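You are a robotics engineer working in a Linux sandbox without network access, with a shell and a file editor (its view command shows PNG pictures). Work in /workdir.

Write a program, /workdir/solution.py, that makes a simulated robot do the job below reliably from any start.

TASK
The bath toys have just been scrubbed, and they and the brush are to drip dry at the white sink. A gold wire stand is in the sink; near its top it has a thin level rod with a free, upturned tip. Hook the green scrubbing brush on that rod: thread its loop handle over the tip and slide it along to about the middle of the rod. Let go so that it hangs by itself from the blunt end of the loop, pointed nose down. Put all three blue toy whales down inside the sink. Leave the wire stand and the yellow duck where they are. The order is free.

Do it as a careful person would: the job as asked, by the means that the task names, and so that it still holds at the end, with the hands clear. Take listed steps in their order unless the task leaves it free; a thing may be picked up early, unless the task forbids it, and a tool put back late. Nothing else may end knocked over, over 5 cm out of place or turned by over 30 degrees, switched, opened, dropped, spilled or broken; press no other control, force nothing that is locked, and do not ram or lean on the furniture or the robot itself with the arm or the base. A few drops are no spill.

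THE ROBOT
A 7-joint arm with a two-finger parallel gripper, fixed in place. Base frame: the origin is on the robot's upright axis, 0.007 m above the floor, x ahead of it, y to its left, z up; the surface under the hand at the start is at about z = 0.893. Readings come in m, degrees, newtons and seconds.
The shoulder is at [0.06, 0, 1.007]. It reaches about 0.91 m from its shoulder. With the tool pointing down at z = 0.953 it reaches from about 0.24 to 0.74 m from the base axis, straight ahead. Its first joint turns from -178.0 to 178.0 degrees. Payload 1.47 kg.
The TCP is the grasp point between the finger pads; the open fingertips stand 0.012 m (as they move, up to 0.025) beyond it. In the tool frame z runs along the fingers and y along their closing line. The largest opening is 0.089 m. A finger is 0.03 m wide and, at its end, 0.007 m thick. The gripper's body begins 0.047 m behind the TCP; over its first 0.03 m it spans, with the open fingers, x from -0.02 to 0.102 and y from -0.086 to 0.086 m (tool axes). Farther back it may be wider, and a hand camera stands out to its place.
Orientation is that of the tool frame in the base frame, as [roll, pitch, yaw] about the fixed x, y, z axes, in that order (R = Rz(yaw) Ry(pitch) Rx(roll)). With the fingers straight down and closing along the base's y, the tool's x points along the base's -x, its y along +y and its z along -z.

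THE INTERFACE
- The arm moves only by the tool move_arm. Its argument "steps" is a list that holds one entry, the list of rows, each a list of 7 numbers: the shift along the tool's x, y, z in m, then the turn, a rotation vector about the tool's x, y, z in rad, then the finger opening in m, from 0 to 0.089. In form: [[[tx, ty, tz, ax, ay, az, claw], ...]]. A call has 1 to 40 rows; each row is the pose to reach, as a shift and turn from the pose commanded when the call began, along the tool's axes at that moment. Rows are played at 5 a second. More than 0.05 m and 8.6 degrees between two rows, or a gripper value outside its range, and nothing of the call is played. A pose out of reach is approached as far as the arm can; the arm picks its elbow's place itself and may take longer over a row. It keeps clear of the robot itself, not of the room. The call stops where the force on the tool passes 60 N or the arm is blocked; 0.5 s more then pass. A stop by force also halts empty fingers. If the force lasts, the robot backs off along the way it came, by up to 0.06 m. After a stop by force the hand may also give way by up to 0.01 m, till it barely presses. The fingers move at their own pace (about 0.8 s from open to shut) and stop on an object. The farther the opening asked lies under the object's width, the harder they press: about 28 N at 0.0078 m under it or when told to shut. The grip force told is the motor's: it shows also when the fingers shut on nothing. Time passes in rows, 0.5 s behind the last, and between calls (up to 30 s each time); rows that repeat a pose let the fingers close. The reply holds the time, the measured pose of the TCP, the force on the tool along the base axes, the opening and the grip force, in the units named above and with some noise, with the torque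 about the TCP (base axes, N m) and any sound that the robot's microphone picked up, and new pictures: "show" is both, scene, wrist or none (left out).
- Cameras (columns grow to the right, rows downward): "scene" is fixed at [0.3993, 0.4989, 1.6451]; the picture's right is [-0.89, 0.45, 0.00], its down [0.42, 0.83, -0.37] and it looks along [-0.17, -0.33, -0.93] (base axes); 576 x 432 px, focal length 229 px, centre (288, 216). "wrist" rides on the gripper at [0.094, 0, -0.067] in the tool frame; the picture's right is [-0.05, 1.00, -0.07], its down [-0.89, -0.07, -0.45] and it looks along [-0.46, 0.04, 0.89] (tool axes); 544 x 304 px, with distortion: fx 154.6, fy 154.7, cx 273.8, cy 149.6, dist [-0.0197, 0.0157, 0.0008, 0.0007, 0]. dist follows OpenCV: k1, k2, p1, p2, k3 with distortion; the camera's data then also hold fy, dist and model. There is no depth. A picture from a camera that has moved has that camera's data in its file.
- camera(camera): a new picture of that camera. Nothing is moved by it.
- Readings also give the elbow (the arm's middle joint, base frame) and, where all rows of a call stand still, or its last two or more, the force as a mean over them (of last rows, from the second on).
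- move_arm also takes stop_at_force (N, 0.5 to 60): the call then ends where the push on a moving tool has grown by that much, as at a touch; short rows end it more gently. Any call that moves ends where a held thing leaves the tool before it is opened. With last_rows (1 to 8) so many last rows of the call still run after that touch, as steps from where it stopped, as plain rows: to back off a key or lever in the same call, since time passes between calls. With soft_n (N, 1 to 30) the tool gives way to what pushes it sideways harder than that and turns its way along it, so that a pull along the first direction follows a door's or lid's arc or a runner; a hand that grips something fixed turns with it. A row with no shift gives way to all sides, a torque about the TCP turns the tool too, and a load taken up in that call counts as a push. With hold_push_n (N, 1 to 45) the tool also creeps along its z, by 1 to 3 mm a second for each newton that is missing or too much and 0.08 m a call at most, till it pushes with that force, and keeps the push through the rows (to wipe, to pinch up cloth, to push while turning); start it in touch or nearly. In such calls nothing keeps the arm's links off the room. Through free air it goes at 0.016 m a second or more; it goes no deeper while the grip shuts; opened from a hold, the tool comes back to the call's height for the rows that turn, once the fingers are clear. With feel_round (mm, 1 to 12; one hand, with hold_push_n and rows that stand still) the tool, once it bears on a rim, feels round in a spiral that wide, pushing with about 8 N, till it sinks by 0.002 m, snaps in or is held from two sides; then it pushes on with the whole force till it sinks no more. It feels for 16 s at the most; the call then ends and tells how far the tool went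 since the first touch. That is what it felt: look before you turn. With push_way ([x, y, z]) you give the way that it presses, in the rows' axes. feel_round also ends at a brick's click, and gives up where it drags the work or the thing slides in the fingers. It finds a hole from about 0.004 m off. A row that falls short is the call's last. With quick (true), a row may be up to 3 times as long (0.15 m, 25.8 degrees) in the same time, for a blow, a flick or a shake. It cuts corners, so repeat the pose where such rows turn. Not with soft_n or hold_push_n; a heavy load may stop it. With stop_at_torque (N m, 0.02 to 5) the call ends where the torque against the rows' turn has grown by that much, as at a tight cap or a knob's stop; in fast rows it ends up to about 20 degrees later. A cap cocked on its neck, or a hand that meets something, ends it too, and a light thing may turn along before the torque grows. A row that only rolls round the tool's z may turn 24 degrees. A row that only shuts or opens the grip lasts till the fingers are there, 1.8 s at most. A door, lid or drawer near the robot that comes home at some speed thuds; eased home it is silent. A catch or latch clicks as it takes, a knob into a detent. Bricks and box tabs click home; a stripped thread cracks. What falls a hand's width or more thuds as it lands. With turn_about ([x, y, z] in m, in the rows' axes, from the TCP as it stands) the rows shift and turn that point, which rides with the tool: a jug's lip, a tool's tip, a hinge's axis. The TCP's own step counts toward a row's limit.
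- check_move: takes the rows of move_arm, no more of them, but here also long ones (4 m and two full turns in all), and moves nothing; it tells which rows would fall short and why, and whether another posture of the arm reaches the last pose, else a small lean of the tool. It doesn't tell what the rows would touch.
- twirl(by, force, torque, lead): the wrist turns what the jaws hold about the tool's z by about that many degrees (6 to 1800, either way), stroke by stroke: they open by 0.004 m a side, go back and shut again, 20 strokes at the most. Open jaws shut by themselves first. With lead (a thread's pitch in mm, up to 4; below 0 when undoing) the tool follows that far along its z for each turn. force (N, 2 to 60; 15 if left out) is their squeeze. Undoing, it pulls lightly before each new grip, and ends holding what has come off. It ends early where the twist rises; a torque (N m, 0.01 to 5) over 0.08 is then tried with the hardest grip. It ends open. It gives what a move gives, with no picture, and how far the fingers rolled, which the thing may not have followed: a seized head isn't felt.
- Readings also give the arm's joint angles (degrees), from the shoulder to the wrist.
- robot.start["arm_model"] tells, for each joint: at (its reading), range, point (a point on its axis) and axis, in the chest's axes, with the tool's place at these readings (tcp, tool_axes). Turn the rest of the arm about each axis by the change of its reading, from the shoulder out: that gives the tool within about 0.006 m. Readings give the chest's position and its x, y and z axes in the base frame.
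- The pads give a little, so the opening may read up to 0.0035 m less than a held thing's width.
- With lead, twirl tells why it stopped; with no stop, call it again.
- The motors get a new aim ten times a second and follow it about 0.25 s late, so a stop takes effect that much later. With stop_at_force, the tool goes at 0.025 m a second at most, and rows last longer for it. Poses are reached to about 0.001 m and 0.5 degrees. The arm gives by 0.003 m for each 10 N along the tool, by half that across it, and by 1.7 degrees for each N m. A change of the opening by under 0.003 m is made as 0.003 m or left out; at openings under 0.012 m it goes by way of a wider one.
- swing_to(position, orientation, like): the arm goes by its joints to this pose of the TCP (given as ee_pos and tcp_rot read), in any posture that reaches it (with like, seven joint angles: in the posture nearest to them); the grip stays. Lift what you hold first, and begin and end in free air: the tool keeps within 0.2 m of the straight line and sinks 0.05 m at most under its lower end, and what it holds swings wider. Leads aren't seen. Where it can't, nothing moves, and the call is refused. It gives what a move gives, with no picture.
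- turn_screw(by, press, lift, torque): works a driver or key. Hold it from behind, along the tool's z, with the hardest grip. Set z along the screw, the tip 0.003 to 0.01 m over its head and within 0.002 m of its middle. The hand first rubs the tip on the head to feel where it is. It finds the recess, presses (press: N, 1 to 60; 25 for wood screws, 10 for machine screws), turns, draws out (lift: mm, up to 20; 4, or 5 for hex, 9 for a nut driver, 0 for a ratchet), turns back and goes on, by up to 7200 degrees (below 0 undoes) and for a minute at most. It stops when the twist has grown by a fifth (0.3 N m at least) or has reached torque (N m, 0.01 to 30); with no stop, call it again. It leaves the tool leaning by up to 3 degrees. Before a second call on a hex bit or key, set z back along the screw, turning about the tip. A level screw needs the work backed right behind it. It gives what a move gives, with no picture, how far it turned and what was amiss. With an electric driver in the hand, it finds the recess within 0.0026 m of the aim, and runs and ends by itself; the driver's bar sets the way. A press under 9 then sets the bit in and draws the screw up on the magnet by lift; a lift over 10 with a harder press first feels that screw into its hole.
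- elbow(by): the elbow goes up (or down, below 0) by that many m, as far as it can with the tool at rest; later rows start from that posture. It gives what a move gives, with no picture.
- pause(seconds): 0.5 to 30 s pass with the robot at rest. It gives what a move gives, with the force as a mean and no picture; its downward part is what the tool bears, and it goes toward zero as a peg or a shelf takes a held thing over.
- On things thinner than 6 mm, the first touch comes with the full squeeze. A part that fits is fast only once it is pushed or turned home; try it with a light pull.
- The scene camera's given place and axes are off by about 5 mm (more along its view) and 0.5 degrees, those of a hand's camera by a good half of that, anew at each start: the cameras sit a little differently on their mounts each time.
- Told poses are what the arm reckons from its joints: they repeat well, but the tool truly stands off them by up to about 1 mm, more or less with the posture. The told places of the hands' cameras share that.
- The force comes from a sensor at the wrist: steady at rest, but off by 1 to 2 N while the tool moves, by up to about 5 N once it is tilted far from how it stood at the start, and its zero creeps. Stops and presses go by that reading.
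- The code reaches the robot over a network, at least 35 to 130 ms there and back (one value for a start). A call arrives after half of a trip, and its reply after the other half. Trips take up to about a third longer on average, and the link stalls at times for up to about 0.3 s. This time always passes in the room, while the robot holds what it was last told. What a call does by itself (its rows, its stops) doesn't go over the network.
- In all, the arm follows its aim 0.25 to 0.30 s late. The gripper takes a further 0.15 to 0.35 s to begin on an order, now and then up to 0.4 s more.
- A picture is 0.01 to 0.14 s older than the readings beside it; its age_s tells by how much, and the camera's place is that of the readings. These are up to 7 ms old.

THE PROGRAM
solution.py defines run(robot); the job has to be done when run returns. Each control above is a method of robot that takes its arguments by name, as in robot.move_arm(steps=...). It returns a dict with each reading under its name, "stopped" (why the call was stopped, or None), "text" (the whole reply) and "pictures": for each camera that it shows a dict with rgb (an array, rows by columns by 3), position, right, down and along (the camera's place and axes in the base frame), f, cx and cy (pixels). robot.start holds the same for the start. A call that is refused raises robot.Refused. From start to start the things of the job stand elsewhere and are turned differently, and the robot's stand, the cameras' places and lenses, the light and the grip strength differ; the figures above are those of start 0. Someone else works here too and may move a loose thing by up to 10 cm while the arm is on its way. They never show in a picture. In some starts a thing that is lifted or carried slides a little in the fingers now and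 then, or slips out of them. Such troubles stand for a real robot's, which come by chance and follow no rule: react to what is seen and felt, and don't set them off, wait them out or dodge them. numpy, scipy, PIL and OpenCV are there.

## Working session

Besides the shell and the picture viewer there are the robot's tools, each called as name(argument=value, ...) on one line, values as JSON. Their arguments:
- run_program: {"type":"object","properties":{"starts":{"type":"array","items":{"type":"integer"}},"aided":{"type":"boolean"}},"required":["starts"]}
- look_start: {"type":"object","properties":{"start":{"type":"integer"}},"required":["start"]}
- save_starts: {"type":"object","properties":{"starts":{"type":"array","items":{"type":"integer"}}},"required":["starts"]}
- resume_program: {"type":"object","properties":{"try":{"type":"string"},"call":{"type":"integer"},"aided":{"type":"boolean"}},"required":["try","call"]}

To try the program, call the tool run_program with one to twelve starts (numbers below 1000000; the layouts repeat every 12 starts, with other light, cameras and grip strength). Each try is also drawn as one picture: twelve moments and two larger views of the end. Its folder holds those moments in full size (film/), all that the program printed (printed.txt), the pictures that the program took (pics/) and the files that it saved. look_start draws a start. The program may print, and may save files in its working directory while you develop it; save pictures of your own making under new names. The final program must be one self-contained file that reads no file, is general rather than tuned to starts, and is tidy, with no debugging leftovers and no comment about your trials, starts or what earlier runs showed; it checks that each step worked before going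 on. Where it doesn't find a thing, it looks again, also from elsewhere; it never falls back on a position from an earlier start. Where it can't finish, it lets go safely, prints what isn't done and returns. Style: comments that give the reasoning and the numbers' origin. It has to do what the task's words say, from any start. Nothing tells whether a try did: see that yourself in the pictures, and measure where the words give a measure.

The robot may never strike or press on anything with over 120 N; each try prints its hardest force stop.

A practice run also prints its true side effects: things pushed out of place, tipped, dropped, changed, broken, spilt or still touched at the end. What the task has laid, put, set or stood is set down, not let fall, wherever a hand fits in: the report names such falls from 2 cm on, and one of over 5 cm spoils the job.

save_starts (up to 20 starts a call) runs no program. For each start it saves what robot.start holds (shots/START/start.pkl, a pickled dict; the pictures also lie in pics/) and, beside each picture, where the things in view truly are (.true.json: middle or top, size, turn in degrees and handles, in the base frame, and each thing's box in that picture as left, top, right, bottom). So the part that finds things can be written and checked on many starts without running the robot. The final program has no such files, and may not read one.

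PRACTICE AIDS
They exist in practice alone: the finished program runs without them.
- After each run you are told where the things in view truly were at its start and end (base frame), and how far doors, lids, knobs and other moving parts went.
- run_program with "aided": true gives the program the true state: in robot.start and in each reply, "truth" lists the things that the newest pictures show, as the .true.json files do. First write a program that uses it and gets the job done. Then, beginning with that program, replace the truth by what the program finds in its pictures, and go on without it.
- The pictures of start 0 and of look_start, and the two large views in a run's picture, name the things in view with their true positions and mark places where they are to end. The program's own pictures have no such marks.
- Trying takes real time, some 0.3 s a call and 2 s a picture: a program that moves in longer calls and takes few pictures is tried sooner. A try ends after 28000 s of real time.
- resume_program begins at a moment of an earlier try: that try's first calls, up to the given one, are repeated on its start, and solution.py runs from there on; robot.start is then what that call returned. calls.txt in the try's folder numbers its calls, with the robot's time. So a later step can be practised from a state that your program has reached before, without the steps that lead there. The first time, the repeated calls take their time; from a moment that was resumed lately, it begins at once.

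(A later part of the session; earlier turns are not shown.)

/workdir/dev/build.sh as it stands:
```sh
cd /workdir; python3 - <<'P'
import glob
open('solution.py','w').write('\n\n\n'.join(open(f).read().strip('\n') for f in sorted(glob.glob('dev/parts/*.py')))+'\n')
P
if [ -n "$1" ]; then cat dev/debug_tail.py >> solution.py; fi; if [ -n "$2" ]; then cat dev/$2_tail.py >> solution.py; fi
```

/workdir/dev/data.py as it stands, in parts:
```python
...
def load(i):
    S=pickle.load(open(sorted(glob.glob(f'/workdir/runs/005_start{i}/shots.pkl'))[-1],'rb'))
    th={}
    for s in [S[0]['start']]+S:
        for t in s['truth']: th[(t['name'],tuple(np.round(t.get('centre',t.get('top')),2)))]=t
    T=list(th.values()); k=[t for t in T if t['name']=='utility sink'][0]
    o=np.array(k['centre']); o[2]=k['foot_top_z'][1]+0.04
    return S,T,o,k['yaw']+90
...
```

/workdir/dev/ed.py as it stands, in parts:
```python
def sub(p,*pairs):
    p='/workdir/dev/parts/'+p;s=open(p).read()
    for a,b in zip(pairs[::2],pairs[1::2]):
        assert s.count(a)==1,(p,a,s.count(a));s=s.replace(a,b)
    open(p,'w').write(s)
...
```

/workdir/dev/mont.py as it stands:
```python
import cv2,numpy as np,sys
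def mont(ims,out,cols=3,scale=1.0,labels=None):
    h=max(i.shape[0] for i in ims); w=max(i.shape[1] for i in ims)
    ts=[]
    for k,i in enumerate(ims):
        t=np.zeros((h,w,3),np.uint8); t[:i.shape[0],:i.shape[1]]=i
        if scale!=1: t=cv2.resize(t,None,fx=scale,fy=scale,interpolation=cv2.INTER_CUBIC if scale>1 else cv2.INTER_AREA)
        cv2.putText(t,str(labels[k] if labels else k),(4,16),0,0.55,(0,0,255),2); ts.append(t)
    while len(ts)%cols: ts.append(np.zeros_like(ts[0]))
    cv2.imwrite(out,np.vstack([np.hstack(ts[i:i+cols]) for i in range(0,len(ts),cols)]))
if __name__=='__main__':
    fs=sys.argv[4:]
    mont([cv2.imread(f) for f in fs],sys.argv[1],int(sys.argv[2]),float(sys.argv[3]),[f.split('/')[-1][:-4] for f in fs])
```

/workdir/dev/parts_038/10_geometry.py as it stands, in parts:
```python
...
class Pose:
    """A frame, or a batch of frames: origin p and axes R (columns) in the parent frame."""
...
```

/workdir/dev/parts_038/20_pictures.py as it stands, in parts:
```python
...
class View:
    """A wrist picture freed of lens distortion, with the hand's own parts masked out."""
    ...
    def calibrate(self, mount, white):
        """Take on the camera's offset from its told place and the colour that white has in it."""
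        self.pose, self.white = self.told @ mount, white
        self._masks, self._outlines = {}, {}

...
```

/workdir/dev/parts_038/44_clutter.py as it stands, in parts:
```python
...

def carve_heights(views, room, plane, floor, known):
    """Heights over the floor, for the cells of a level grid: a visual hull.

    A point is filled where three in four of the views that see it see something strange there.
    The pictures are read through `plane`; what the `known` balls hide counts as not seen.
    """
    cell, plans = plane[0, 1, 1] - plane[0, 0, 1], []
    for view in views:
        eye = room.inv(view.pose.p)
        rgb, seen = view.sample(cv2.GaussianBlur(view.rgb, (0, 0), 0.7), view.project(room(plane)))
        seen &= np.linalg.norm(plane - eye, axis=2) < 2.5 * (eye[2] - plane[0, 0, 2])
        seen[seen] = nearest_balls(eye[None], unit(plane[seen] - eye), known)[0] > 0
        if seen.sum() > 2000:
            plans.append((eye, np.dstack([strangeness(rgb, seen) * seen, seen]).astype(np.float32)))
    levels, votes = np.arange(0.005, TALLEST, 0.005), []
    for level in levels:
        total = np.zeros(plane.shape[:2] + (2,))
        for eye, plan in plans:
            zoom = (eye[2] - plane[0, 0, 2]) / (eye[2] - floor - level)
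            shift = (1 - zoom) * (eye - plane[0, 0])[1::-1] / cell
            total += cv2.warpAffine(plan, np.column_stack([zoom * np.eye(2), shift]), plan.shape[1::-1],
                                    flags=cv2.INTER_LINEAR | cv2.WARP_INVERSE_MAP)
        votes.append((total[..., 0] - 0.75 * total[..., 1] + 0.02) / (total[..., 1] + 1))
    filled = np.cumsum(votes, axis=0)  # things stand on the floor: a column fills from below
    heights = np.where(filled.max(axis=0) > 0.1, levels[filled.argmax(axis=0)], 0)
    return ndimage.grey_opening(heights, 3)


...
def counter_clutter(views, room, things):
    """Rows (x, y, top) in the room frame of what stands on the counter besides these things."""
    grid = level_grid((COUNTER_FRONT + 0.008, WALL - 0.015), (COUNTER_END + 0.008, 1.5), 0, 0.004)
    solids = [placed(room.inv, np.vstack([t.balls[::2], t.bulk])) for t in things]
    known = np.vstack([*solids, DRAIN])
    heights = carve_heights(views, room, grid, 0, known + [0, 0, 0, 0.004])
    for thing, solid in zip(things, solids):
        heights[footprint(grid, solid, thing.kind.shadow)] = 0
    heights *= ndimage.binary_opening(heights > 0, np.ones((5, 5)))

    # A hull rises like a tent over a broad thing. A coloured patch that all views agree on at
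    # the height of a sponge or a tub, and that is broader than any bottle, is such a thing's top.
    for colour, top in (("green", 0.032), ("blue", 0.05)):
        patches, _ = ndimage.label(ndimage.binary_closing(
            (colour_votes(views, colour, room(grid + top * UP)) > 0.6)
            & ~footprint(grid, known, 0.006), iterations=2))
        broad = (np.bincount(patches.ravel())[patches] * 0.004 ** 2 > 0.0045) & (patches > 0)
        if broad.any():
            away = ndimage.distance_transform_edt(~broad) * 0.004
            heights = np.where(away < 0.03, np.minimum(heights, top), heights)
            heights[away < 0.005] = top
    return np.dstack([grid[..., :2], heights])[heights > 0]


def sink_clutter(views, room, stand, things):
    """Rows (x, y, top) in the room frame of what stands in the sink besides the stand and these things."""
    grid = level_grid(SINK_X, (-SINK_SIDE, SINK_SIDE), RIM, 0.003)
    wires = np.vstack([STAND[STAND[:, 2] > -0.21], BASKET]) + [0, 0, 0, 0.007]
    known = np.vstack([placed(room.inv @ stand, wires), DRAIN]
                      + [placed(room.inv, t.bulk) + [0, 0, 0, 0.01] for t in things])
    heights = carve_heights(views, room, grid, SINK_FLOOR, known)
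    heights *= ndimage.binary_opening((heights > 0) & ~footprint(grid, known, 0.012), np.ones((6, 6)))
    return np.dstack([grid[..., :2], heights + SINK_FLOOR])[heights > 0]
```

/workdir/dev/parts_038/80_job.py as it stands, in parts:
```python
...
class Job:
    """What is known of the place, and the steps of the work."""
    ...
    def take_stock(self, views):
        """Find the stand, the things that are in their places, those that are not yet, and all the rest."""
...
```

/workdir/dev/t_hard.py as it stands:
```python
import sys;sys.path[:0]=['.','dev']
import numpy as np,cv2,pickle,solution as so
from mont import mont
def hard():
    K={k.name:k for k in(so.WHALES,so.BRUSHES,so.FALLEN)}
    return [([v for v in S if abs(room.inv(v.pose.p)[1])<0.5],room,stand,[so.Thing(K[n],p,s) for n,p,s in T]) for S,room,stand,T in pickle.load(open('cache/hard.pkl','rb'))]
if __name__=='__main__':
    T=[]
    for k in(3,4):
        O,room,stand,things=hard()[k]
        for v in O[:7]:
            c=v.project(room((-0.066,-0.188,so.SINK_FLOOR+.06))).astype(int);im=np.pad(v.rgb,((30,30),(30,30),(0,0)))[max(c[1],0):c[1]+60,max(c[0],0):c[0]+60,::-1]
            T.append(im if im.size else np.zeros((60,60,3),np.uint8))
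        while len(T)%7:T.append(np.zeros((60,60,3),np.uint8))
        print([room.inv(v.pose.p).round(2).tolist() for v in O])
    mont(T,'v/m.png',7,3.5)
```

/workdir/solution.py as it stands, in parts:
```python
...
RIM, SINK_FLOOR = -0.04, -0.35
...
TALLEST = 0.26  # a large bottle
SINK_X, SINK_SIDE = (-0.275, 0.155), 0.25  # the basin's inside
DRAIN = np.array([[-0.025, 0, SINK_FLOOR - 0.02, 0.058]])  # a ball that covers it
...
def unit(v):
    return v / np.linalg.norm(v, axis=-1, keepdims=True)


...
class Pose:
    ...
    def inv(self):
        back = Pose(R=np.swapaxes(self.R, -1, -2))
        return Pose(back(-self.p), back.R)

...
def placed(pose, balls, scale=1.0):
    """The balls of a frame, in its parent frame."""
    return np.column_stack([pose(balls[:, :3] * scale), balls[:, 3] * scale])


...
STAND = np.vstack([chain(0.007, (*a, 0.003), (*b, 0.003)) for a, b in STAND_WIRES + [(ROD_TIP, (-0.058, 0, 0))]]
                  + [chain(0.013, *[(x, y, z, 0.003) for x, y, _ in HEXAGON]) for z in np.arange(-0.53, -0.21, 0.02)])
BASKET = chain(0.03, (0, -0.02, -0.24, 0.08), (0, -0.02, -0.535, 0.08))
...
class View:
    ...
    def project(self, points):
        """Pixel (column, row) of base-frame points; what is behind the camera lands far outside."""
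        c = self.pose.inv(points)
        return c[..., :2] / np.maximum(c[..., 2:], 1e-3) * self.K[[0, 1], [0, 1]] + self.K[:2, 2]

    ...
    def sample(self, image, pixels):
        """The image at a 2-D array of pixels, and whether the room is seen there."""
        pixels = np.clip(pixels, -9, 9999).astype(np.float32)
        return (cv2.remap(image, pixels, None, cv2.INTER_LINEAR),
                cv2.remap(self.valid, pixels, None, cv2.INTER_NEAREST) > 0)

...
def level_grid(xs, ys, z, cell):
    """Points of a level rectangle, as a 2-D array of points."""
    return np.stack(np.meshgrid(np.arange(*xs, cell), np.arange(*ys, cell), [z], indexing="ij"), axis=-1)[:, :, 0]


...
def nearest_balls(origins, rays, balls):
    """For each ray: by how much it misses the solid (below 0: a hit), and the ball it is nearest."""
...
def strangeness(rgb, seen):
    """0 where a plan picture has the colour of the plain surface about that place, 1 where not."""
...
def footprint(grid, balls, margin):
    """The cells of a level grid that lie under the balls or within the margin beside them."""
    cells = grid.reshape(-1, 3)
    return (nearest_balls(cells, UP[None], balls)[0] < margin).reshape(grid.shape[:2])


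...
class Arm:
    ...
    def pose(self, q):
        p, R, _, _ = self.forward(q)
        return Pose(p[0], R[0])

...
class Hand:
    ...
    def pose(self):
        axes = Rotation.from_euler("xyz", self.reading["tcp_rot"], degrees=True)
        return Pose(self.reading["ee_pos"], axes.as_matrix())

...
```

View /workdir/v/m.png

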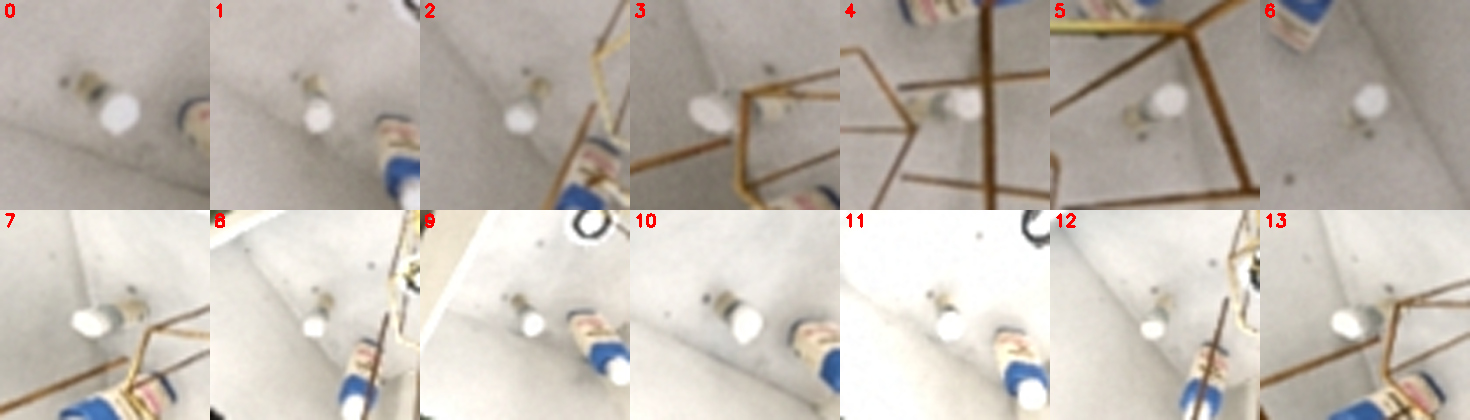

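```bash
cd /workdir && cat > dev/t_faint.py <<'E'
import sys;sys.path[:0]=['.','dev']
import numpy as np,cv2,pickle,glob,solution as so
from solution import *
from t_hard import hard
from mont import mont
def contrast(rgb,seen,w=21):
    d=np.log(rgb+np.float32(20))-np.log(cv2.medianBlur(rgb,w)+np.float32(20))
    m=d.mean(axis=2,keepdims=True)
    return np.sqrt(m[...,0]**2+4*((d-m)**2).sum(axis=2))
def sweep(O,room,stand,things,f):
    plane=level_grid(SINK_X,(-SINK_SIDE,SINK_SIDE),RIM,0.003);cell=.003
    wires=np.vstack([STAND[STAND[:,2]>-0.21],BASKET])+[0,0,0,0.007]
    known=np.vstack([placed(room.inv@stand,wires),DRAIN]+[placed(room.inv,t.bulk)+[0,0,0,0.01] for t in things]);plans=[]
    for view in O:
        eye=room.inv(view.pose.p);rgb,seen=view.sample(cv2.GaussianBlur(view.rgb,(0,0),0.7),view.project(room(plane)))
        seen&=np.linalg.norm(plane-eye,axis=2)<2.5*(eye[2]-RIM)
        seen[seen]=nearest_balls(eye[None],unit(plane[seen]-eye),known)[0]>0
        if seen.sum()>2000:plans.append((eye,np.dstack([f(rgb,seen)*seen,seen]).astype(np.float32)))
    levels=np.arange(0.005,TALLEST,0.005);votes=[]
    for level in levels:
        total=np.zeros(plane.shape[:2]+(2,))
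        for eye,plan in plans:
            zoom=(eye[2]-RIM)/(eye[2]-SINK_FLOOR-level);shift=(1-zoom)*(eye-plane[0,0])[1::-1]/cell
            total+=cv2.warpAffine(plan,np.column_stack([zoom*np.eye(2),shift]),plan.shape[1::-1],flags=cv2.INTER_LINEAR|cv2.WARP_INVERSE_MAP)
        votes.append((total[...,0]-0.75*total[...,1]+0.02)/(total[...,1]+1))
    return levels,np.array(votes),plans,~footprint(plane,known,0.012)
if __name__=='__main__':
    lo,hi=map(float,sys.argv[1:3])
    f=lambda rgb,seen:np.maximum(strangeness(rgb,seen),cv2.morphologyEx(np.clip((contrast(rgb,seen)-lo)/(hi-lo),0,1),cv2.MORPH_CLOSE,np.ones((5,5))))
    C=hard()+[(*pickle.load(open(g,'rb')),[]) for g in sorted(glob.glob('cache/038*.pkl'))[:6]];T=[];P=[]
    for c in C:
        L,v,plans,free=sweep(*c,f);fl=np.cumsum(v,0);h=np.where(fl.max(0)>0.1,L[fl.argmax(0)],0)*free
        T.append(cv2.applyColorMap((h*1000).clip(0,255).astype(np.uint8),cv2.COLORMAP_JET)*(h>0)[...,None].astype(np.uint8))
        p=plans[-2][1];P.append((np.dstack([p[...,0],p[...,0],np.maximum(p[...,0],.3*(1-p[...,1]))])*255).astype(np.uint8))
    mont(T[:6]+P[:6]+T[6:]+P[6:],'v/m.png',6,1.4)
E
python3 dev/t_faint.py 0.02 0.035
```

```text
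(no output)
```

View /workdir/v/m.png

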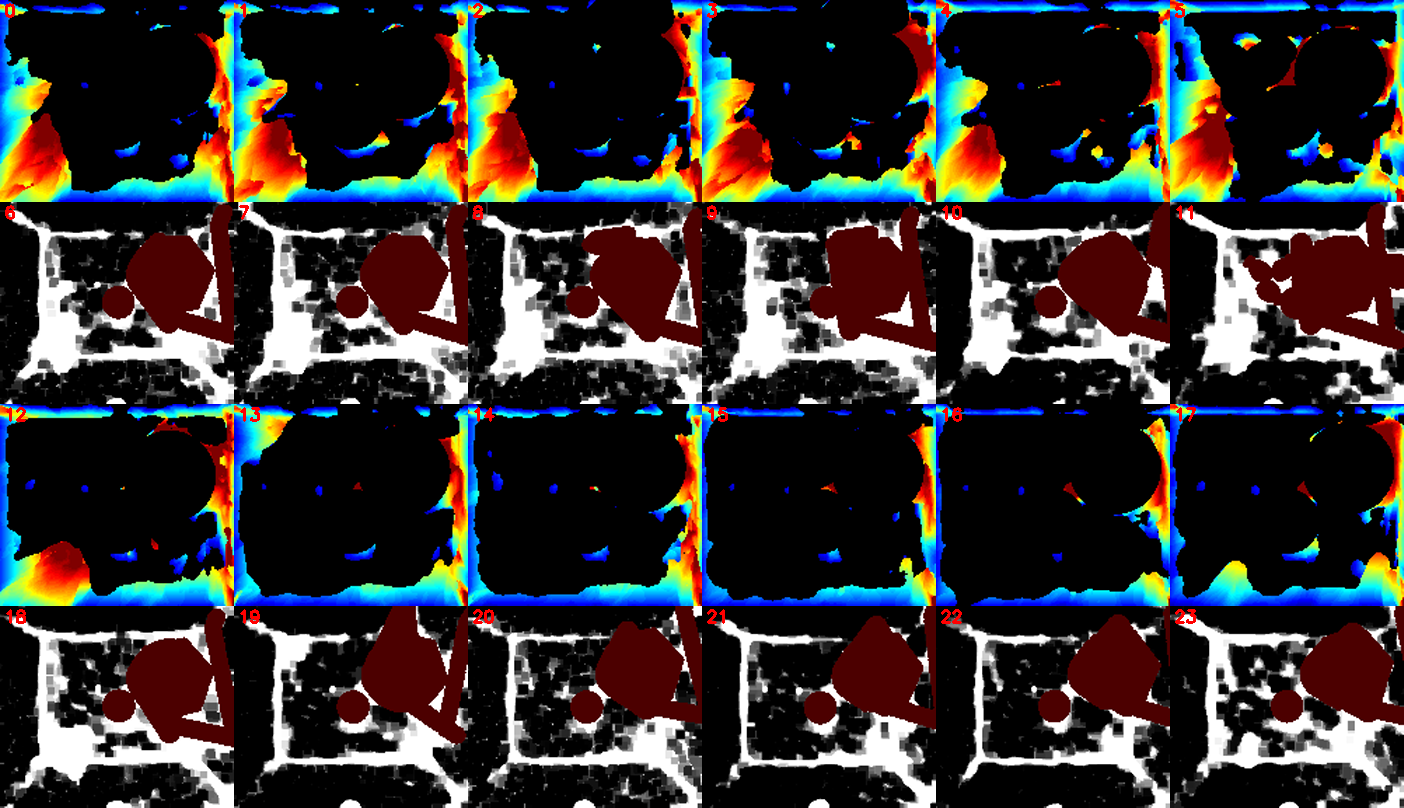

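```bash
cd /workdir && cat > dev/t_faint2.py <<'E'
from t_faint import *
import time
H=hard();E=[(*pickle.load(open(glob.glob(f'cache/*start{n}.pkl')[0],'rb')),[]) for n in(144,145,146,138,139,140,142,124,134,109,117,33,103,19)]
g=level_grid(SINK_X,(-SINK_SIDE,SINK_SIDE),0,.003);near=np.hypot(g[...,0]+.064,g[...,1]+.188)<0.02;work=(g[...,1]<0.02)&(g[...,0]<0.1)
memo={}
def st(rgb,seen):
    k=hash(rgb.tobytes())
    if k not in memo:memo[k]=strangeness(rgb,seen)
    return memo[k]
for lo,hi,cl,w in eval(sys.argv[1]):
    f=lambda rgb,seen:np.maximum(st(rgb,seen),cv2.morphologyEx(np.clip((contrast(rgb,seen,w)-lo)/(hi-lo),0,1),cv2.MORPH_CLOSE,np.ones((cl,cl))))
    def H_(c):
        L,v,plans,free=sweep(*c,f);fl=np.cumsum(v,0);h=ndimage.grey_opening(np.where(fl.max(0)>0.1,L[fl.argmax(0)],0),3)
        return h*ndimage.binary_opening((h>0)&free,np.ones((6,6)))
    a=[H_(c) for c in H];b=[H_(c) for c in E]
    print(lo,hi,cl,w,'bottle',[(int(((h>0.09)&near).sum()),int(1000*(h*near).max())) for h in a],'\n    false>4cm',[int(((h>0.04)&work).sum()) for h in b],'maxh',[int(1000*(h*work).max()) for h in b],flush=True)
E
export OMP_NUM_THREADS=1 OPENBLAS_NUM_THREADS=1; (python3 dev/t_faint2.py '[(9,10,3,21),(.03,.05,3,21),(.04,.06,3,21),(.05,.07,5,21)]' > /tmp/a & python3 dev/t_faint2.py '[(.04,.06,5,21),(.03,.05,5,21),(.03,.05,3,15),(.03,.05,5,15)]' >/tmp/b; wait); cat /tmp/a /tmp/b
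```

```text
9 10 3 21 bottle [(55, 125), (56, 125), (47, 120), (0, 0), (0, 55), (0, 0)] 
    false>4cm [0, 0, 0, 0, 0, 0, 0, 0, 0, 0, 0, 0, 0, 0] maxh [0, 0, 0, 0, 0, 0, 0, 0, 0, 0, 0, 0, 0, 0]
0.03 0.05 3 21 bottle [(135, 145), (135, 175), (138, 155), (136, 155), (138, 140), (138, 175)] 
    false>4cm [50, 363, 0, 19, 77, 44, 93, 16, 272, 105, 74, 0, 84, 93] maxh [80, 200, 0, 49, 100, 70, 85, 49, 95, 90, 90, 40, 175, 105]
0.04 0.06 3 21 bottle [(127, 140), (130, 160), (135, 145), (128, 150), (131, 140), (132, 150)] 
    false>4cm [23, 145, 0, 0, 35, 0, 45, 0, 71, 63, 39, 0, 34, 68] maxh [70, 145, 0, 0, 75, 0, 65, 0, 75, 75, 80, 0, 55, 90]
0.05 0.07 5 21 bottle [(126, 140), (127, 155), (135, 145), (124, 150), (131, 140), (134, 150)] 
    false>4cm [0, 77, 0, 0, 0, 0, 45, 0, 27, 36, 23, 0, 15, 47] maxh [0, 105, 0, 0, 0, 0, 65, 0, 60, 60, 60, 0, 45, 80]
0.04 0.06 5 21 bottle [(128, 140), (131, 170), (138, 155), (131, 155), (136, 140), (138, 160)] 
    false>4cm [40, 194, 0, 0, 54, 26, 59, 0, 91, 67, 44, 0, 38, 73] maxh [75, 160, 0, 0, 80, 49, 85, 0, 85, 75, 80, 30, 55, 90]
0.03 0.05 5 21 bottle [(137, 170), (138, 185), (138, 165), (138, 165), (138, 160), (138, 225)] 
    false>4cm [82, 521, 0, 34, 95, 50, 167, 19, 338, 120, 85, 14, 107, 102] maxh [80, 205, 0, 75, 105, 70, 100, 49, 95, 90, 90, 45, 175, 105]
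0.03 0.05 3 15 bottle [(129, 140), (135, 140), (137, 145), (133, 150), (131, 140), (134, 150)] 
    false>4cm [0, 95, 0, 0, 0, 0, 32, 0, 0, 40, 23, 0, 9, 41] maxh [0, 100, 0, 0, 0, 0, 60, 0, 40, 70, 65, 0, 45, 85]
0.03 0.05 5 15 bottle [(134, 140), (135, 150), (138, 150), (135, 155), (135, 140), (137, 195)] 
    false>4cm [0, 206, 0, 0, 23, 0, 43, 0, 33, 44, 23, 0, 9, 55] maxh [0, 105, 0, 0, 65, 0, 65, 0, 60, 70, 75, 0, 45, 90]
```

```bash
cd /workdir && export OMP_NUM_THREADS=1 OPENBLAS_NUM_THREADS=1; (python3 dev/t_faint2.py '[(.04,.06,3,15),(.05,.07,3,15),(.06,.09,3,15),(.08,.12,3,15)]' > /tmp/a & python3 dev/t_faint2.py '[(.035,.06,3,17),(.05,.07,3,21),(.06,.09,3,21),(.08,.12,3,21)]' >/tmp/b; wait); cat /tmp/a /tmp/b
```

```text
0.04 0.06 3 15 bottle [(126, 140), (128, 140), (130, 140), (123, 150), (122, 140), (126, 145)] 
    false>4cm [0, 41, 0, 0, 0, 0, 0, 0, 0, 0, 0, 0, 0, 0] maxh [0, 70, 0, 0, 0, 0, 0, 0, 0, 0, 0, 0, 34, 0]
0.05 0.07 3 15 bottle [(116, 140), (124, 135), (127, 140), (115, 145), (115, 135), (119, 140)] 
    false>4cm [0, 15, 0, 0, 0, 0, 0, 0, 0, 0, 0, 0, 0, 0] maxh [0, 49, 0, 0, 0, 0, 0, 0, 0, 0, 0, 0, 0, 0]
0.06 0.09 3 15 bottle [(110, 135), (118, 135), (118, 135), (107, 140), (98, 130), (100, 135)] 
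    false>4cm [0, 0, 0, 0, 0, 0, 0, 0, 0, 0, 0, 0, 0, 0] maxh [0, 0, 0, 0, 0, 0, 0, 0, 0, 0, 0, 0, 0, 0]
0.08 0.12 3 15 bottle [(93, 135), (99, 130), (100, 130), (90, 135), (64, 120), (57, 125)] 
    false>4cm [0, 0, 0, 0, 0, 0, 0, 0, 0, 0, 0, 0, 0, 0] maxh [0, 0, 0, 0, 0, 0, 0, 0, 0, 0, 0, 0, 0, 0]
0.035 0.06 3 17 bottle [(127, 140), (131, 140), (135, 145), (129, 150), (130, 140), (132, 150)] 
    false>4cm [0, 88, 0, 0, 0, 0, 29, 0, 0, 31, 23, 0, 12, 49] maxh [0, 100, 0, 0, 0, 0, 55, 0, 40, 65, 65, 0, 45, 85]
0.05 0.07 3 21 bottle [(124, 140), (125, 145), (128, 145), (121, 145), (127, 135), (125, 145)] 
    false>4cm [0, 73, 0, 0, 0, 0, 30, 0, 0, 31, 23, 0, 11, 47] maxh [0, 105, 0, 0, 0, 0, 55, 0, 40, 60, 60, 0, 45, 80]
0.06 0.09 3 21 bottle [(115, 140), (120, 140), (120, 135), (112, 145), (113, 135), (107, 140)] 
    false>4cm [0, 31, 0, 0, 0, 0, 0, 0, 0, 0, 0, 0, 0, 0] maxh [0, 60, 0, 0, 0, 0, 0, 0, 0, 0, 0, 0, 0, 0]
0.08 0.12 3 21 bottle [(95, 135), (104, 135), (106, 130), (95, 140), (81, 125), (81, 130)] 
    false>4cm [0, 0, 0, 0, 0, 0, 0, 0, 0, 0, 0, 0, 0, 0] maxh [0, 0, 0, 0, 0, 0, 0, 0, 0, 0, 0, 0, 0, 0]
```

```bash
cd /workdir && python3 - <<'E'
import sys;sys.path[:0]=['dev']
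from ed import sub
sub('44_clutter.py','''def carve_heights(views, room, plane, floor, known):
    """Heights over the floor, for the cells of a level grid: a visual hull.

    A point is filled where three in four of the views that see it see something strange there.
''','''def strangeness_on_white(rgb, seen):
    """The same in the sink, where a clear bottle with a white cap differs from its ground by a tenth only.

    The glaze has no grain, and its shade changes by under 5 % within 15 cells, so more than that is a thing.
    """
    step = np.log((rgb + np.float32(20)) / (cv2.medianBlur(rgb, 15) + np.float32(20)))
    shade = step.mean(axis=2)
    contrast = np.hypot(shade, 2 * np.linalg.norm(step - shade[..., None], axis=2))
    faint = cv2.morphologyEx(np.interp(contrast, (0.05, 0.07), (0, 1)), cv2.MORPH_CLOSE, np.ones((3, 3)))
    return np.maximum(strangeness(rgb, seen), faint)


def carve_heights(views, room, plane, floor, known, strange):
    """Heights over the floor, for the cells of a level grid: a visual hull.

    A point is filled where three in four of the views that see it see something `strange` there.
''','np.dstack([strangeness(rgb, seen) * seen, seen])','np.dstack([strange(rgb, seen) * seen, seen])',
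'known + [0, 0, 0, 0.004])','known + [0, 0, 0, 0.004], strangeness)',
'grid, SINK_FLOOR, known)','grid, SINK_FLOOR, known, strangeness_on_white)')
E
sh dev/build.sh
mkdir -p cache/full; cat > dev/mk_jobs.py <<'E'
# cache/full/RUN.pkl = (views of first survey, room, stand, things, clutter)
import sys,os;sys.path[:0]=['.','dev']
import numpy as np,glob,pickle,json,cv2,solution as so
cv2.setNumThreads(1)
camR=np.array([[-0.05,1,-0.07],[-0.89,-0.07,-0.45],[-0.46,0.04,0.89]]).T;cam=so.Pose((0.094,0,-0.067),so.Rotation.from_matrix(camR).as_matrix())
runs=sorted(r.split('/')[-1] for p in('012','016','017','018','023','038') for r in glob.glob(f'runs/{p}_*'))
for run in runs[int(sys.argv[1])::2]:
    if os.path.exists(f'cache/full/{run}.pkl'):continue
    S=[]
    for f in sorted(glob.glob(f'runs/{run}/pics/*_wrist.png'))[2:19]:
        p=json.load(open(f[:-3]+'json'));p['rgb']=cv2.imread(f)[:,:,::-1].copy()
        told=so.Pose(p['position'],np.column_stack([p[k] for k in('right','down','along')]));S.append(so.View(p,told@cam.inv,0.089,so.Pose(),np.ones(3,np.float32)))
    O,room,_=pickle.load(open(f'cache/{run}.pkl','rb'));m=O[0].told.inv@O[0].pose
    for v in S:v.calibrate(m,O[0].white)
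    j=so.Job.__new__(so.Job);j.room=room;j.done=[];j.bathed=0;j.take_stock(S)
    for v in S:v._masks,v._outlines={},{}
    pickle.dump((S,room,j.stand,[(t.kind.name,t.pose,t.scale) for t in j.waiting],j.clutter),open(f'cache/full/{run}.pkl','wb'))
E
export OMP_NUM_THREADS=1 OPENBLAS_NUM_THREADS=1; (python3 dev/mk_jobs.py 0 & python3 dev/mk_jobs.py 1; wait); ls cache/full | wc -l
cat > dev/t_counters.py <<'E'
import sys;sys.path[:0]=['.','dev']
import numpy as np,cv2,glob,pickle,solution as so
from mont import mont
def tile(S,room,c,cell=0.0024):
    v=min(S,key=lambda v:np.linalg.norm(room.inv(v.pose.p)[:2]-[-0.12,0.72]));c=c[c[:,1]>so.SINK_SIDE]
    g=so.level_grid((-0.42,0.25),(0.22,0.98),0,cell);im=v.sample(v.rgb,v.project(room(g)))[0][:,:,::-1].copy()
    eye=room.inv(v.pose.p);m=np.zeros(g.shape[:2],np.uint8)
    for s in np.linspace(0,1,30):
        p=c*[1,1,s];q=eye+(p-eye)*((-eye[2])/(p[:,2]-eye[2]))[:,None]
        ij=np.clip(((q-g[0,0])[:,:2]/cell+.5).astype(int),0,np.array(m.shape)-1);m[ij[:,0],ij[:,1]]=1
    cv2.drawContours(im,cv2.findContours(cv2.dilate(m,np.ones((3,3))),cv2.RETR_LIST,cv2.CHAIN_APPROX_NONE)[0],-1,(0,0,255),1)
    return im
if __name__=='__main__':
    F=sorted(glob.glob('cache/full/0*.pkl'),key=lambda f:(int(f.split('start')[1][:-4])%12,f))
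    F=eval('F'+sys.argv[1]);T=[]
    for f in F:
        S,room,stand,things,c=pickle.load(open(f,'rb'));T.append(tile(S,room,c))
    mont(T,'v/m.png',6,1,[f.split('start')[1][:-4] for f in F])
E
python3 dev/t_counters.py '[:36]'
```

```text
72
```

View /workdir/v/m.png

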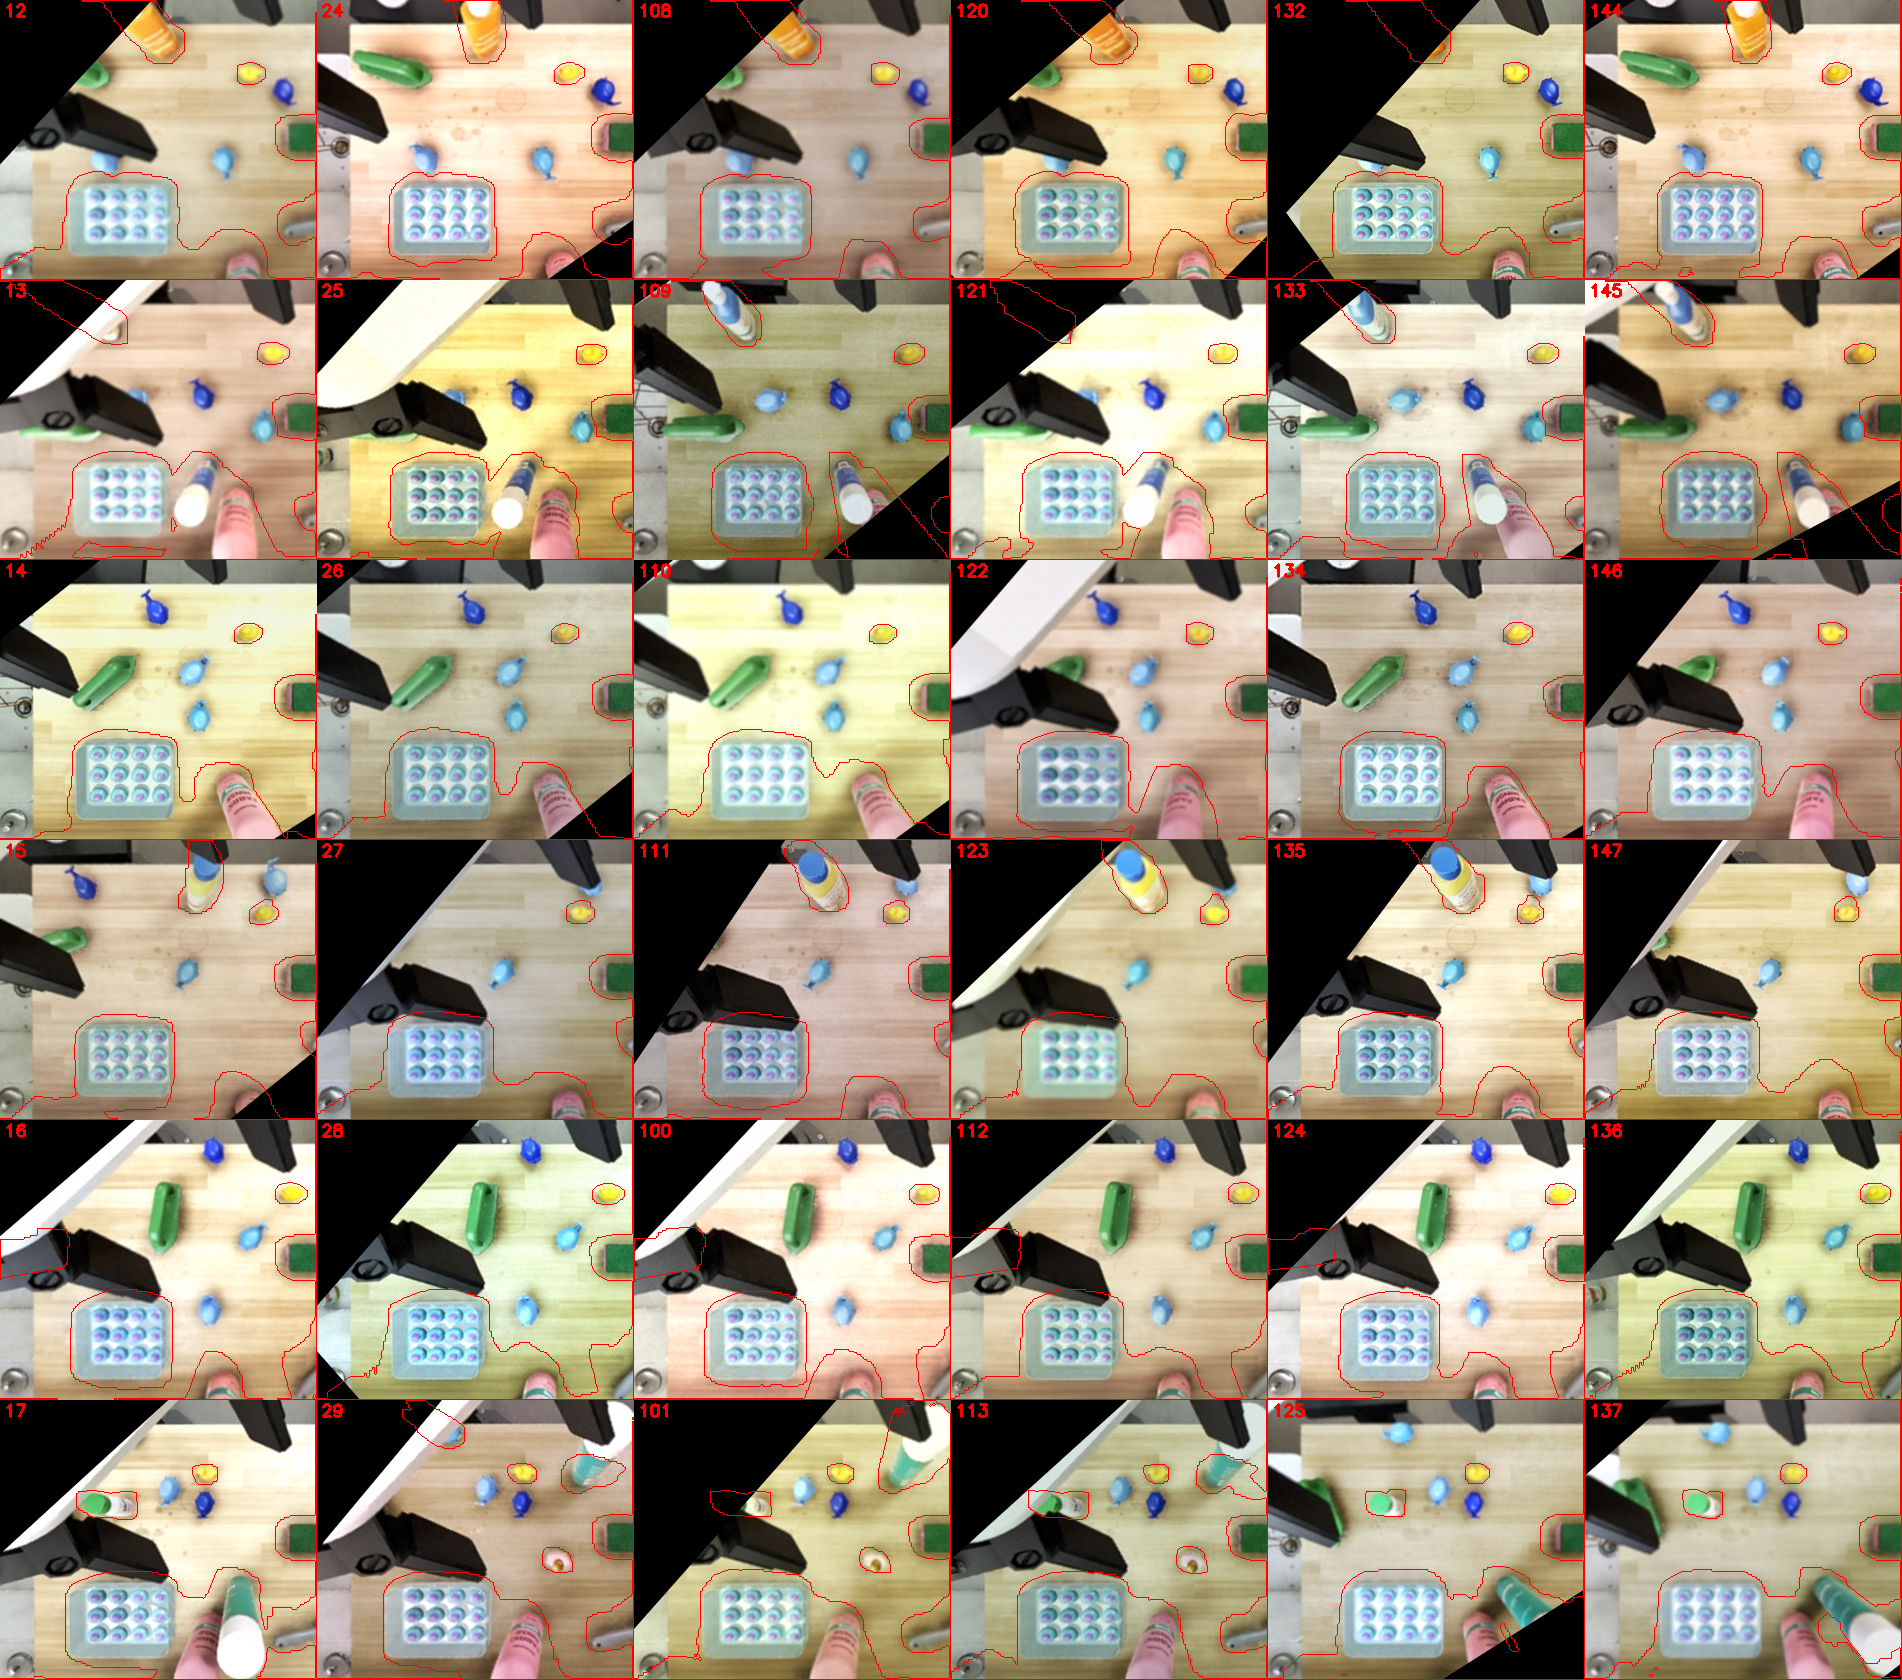

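```bash
cd /workdir; sed -i 's/-\[-0.12,0.72\]/-[-0.34,0.62]/' dev/t_counters.py && python3 dev/t_counters.py '[36:]'
```

```text
(no output)
```

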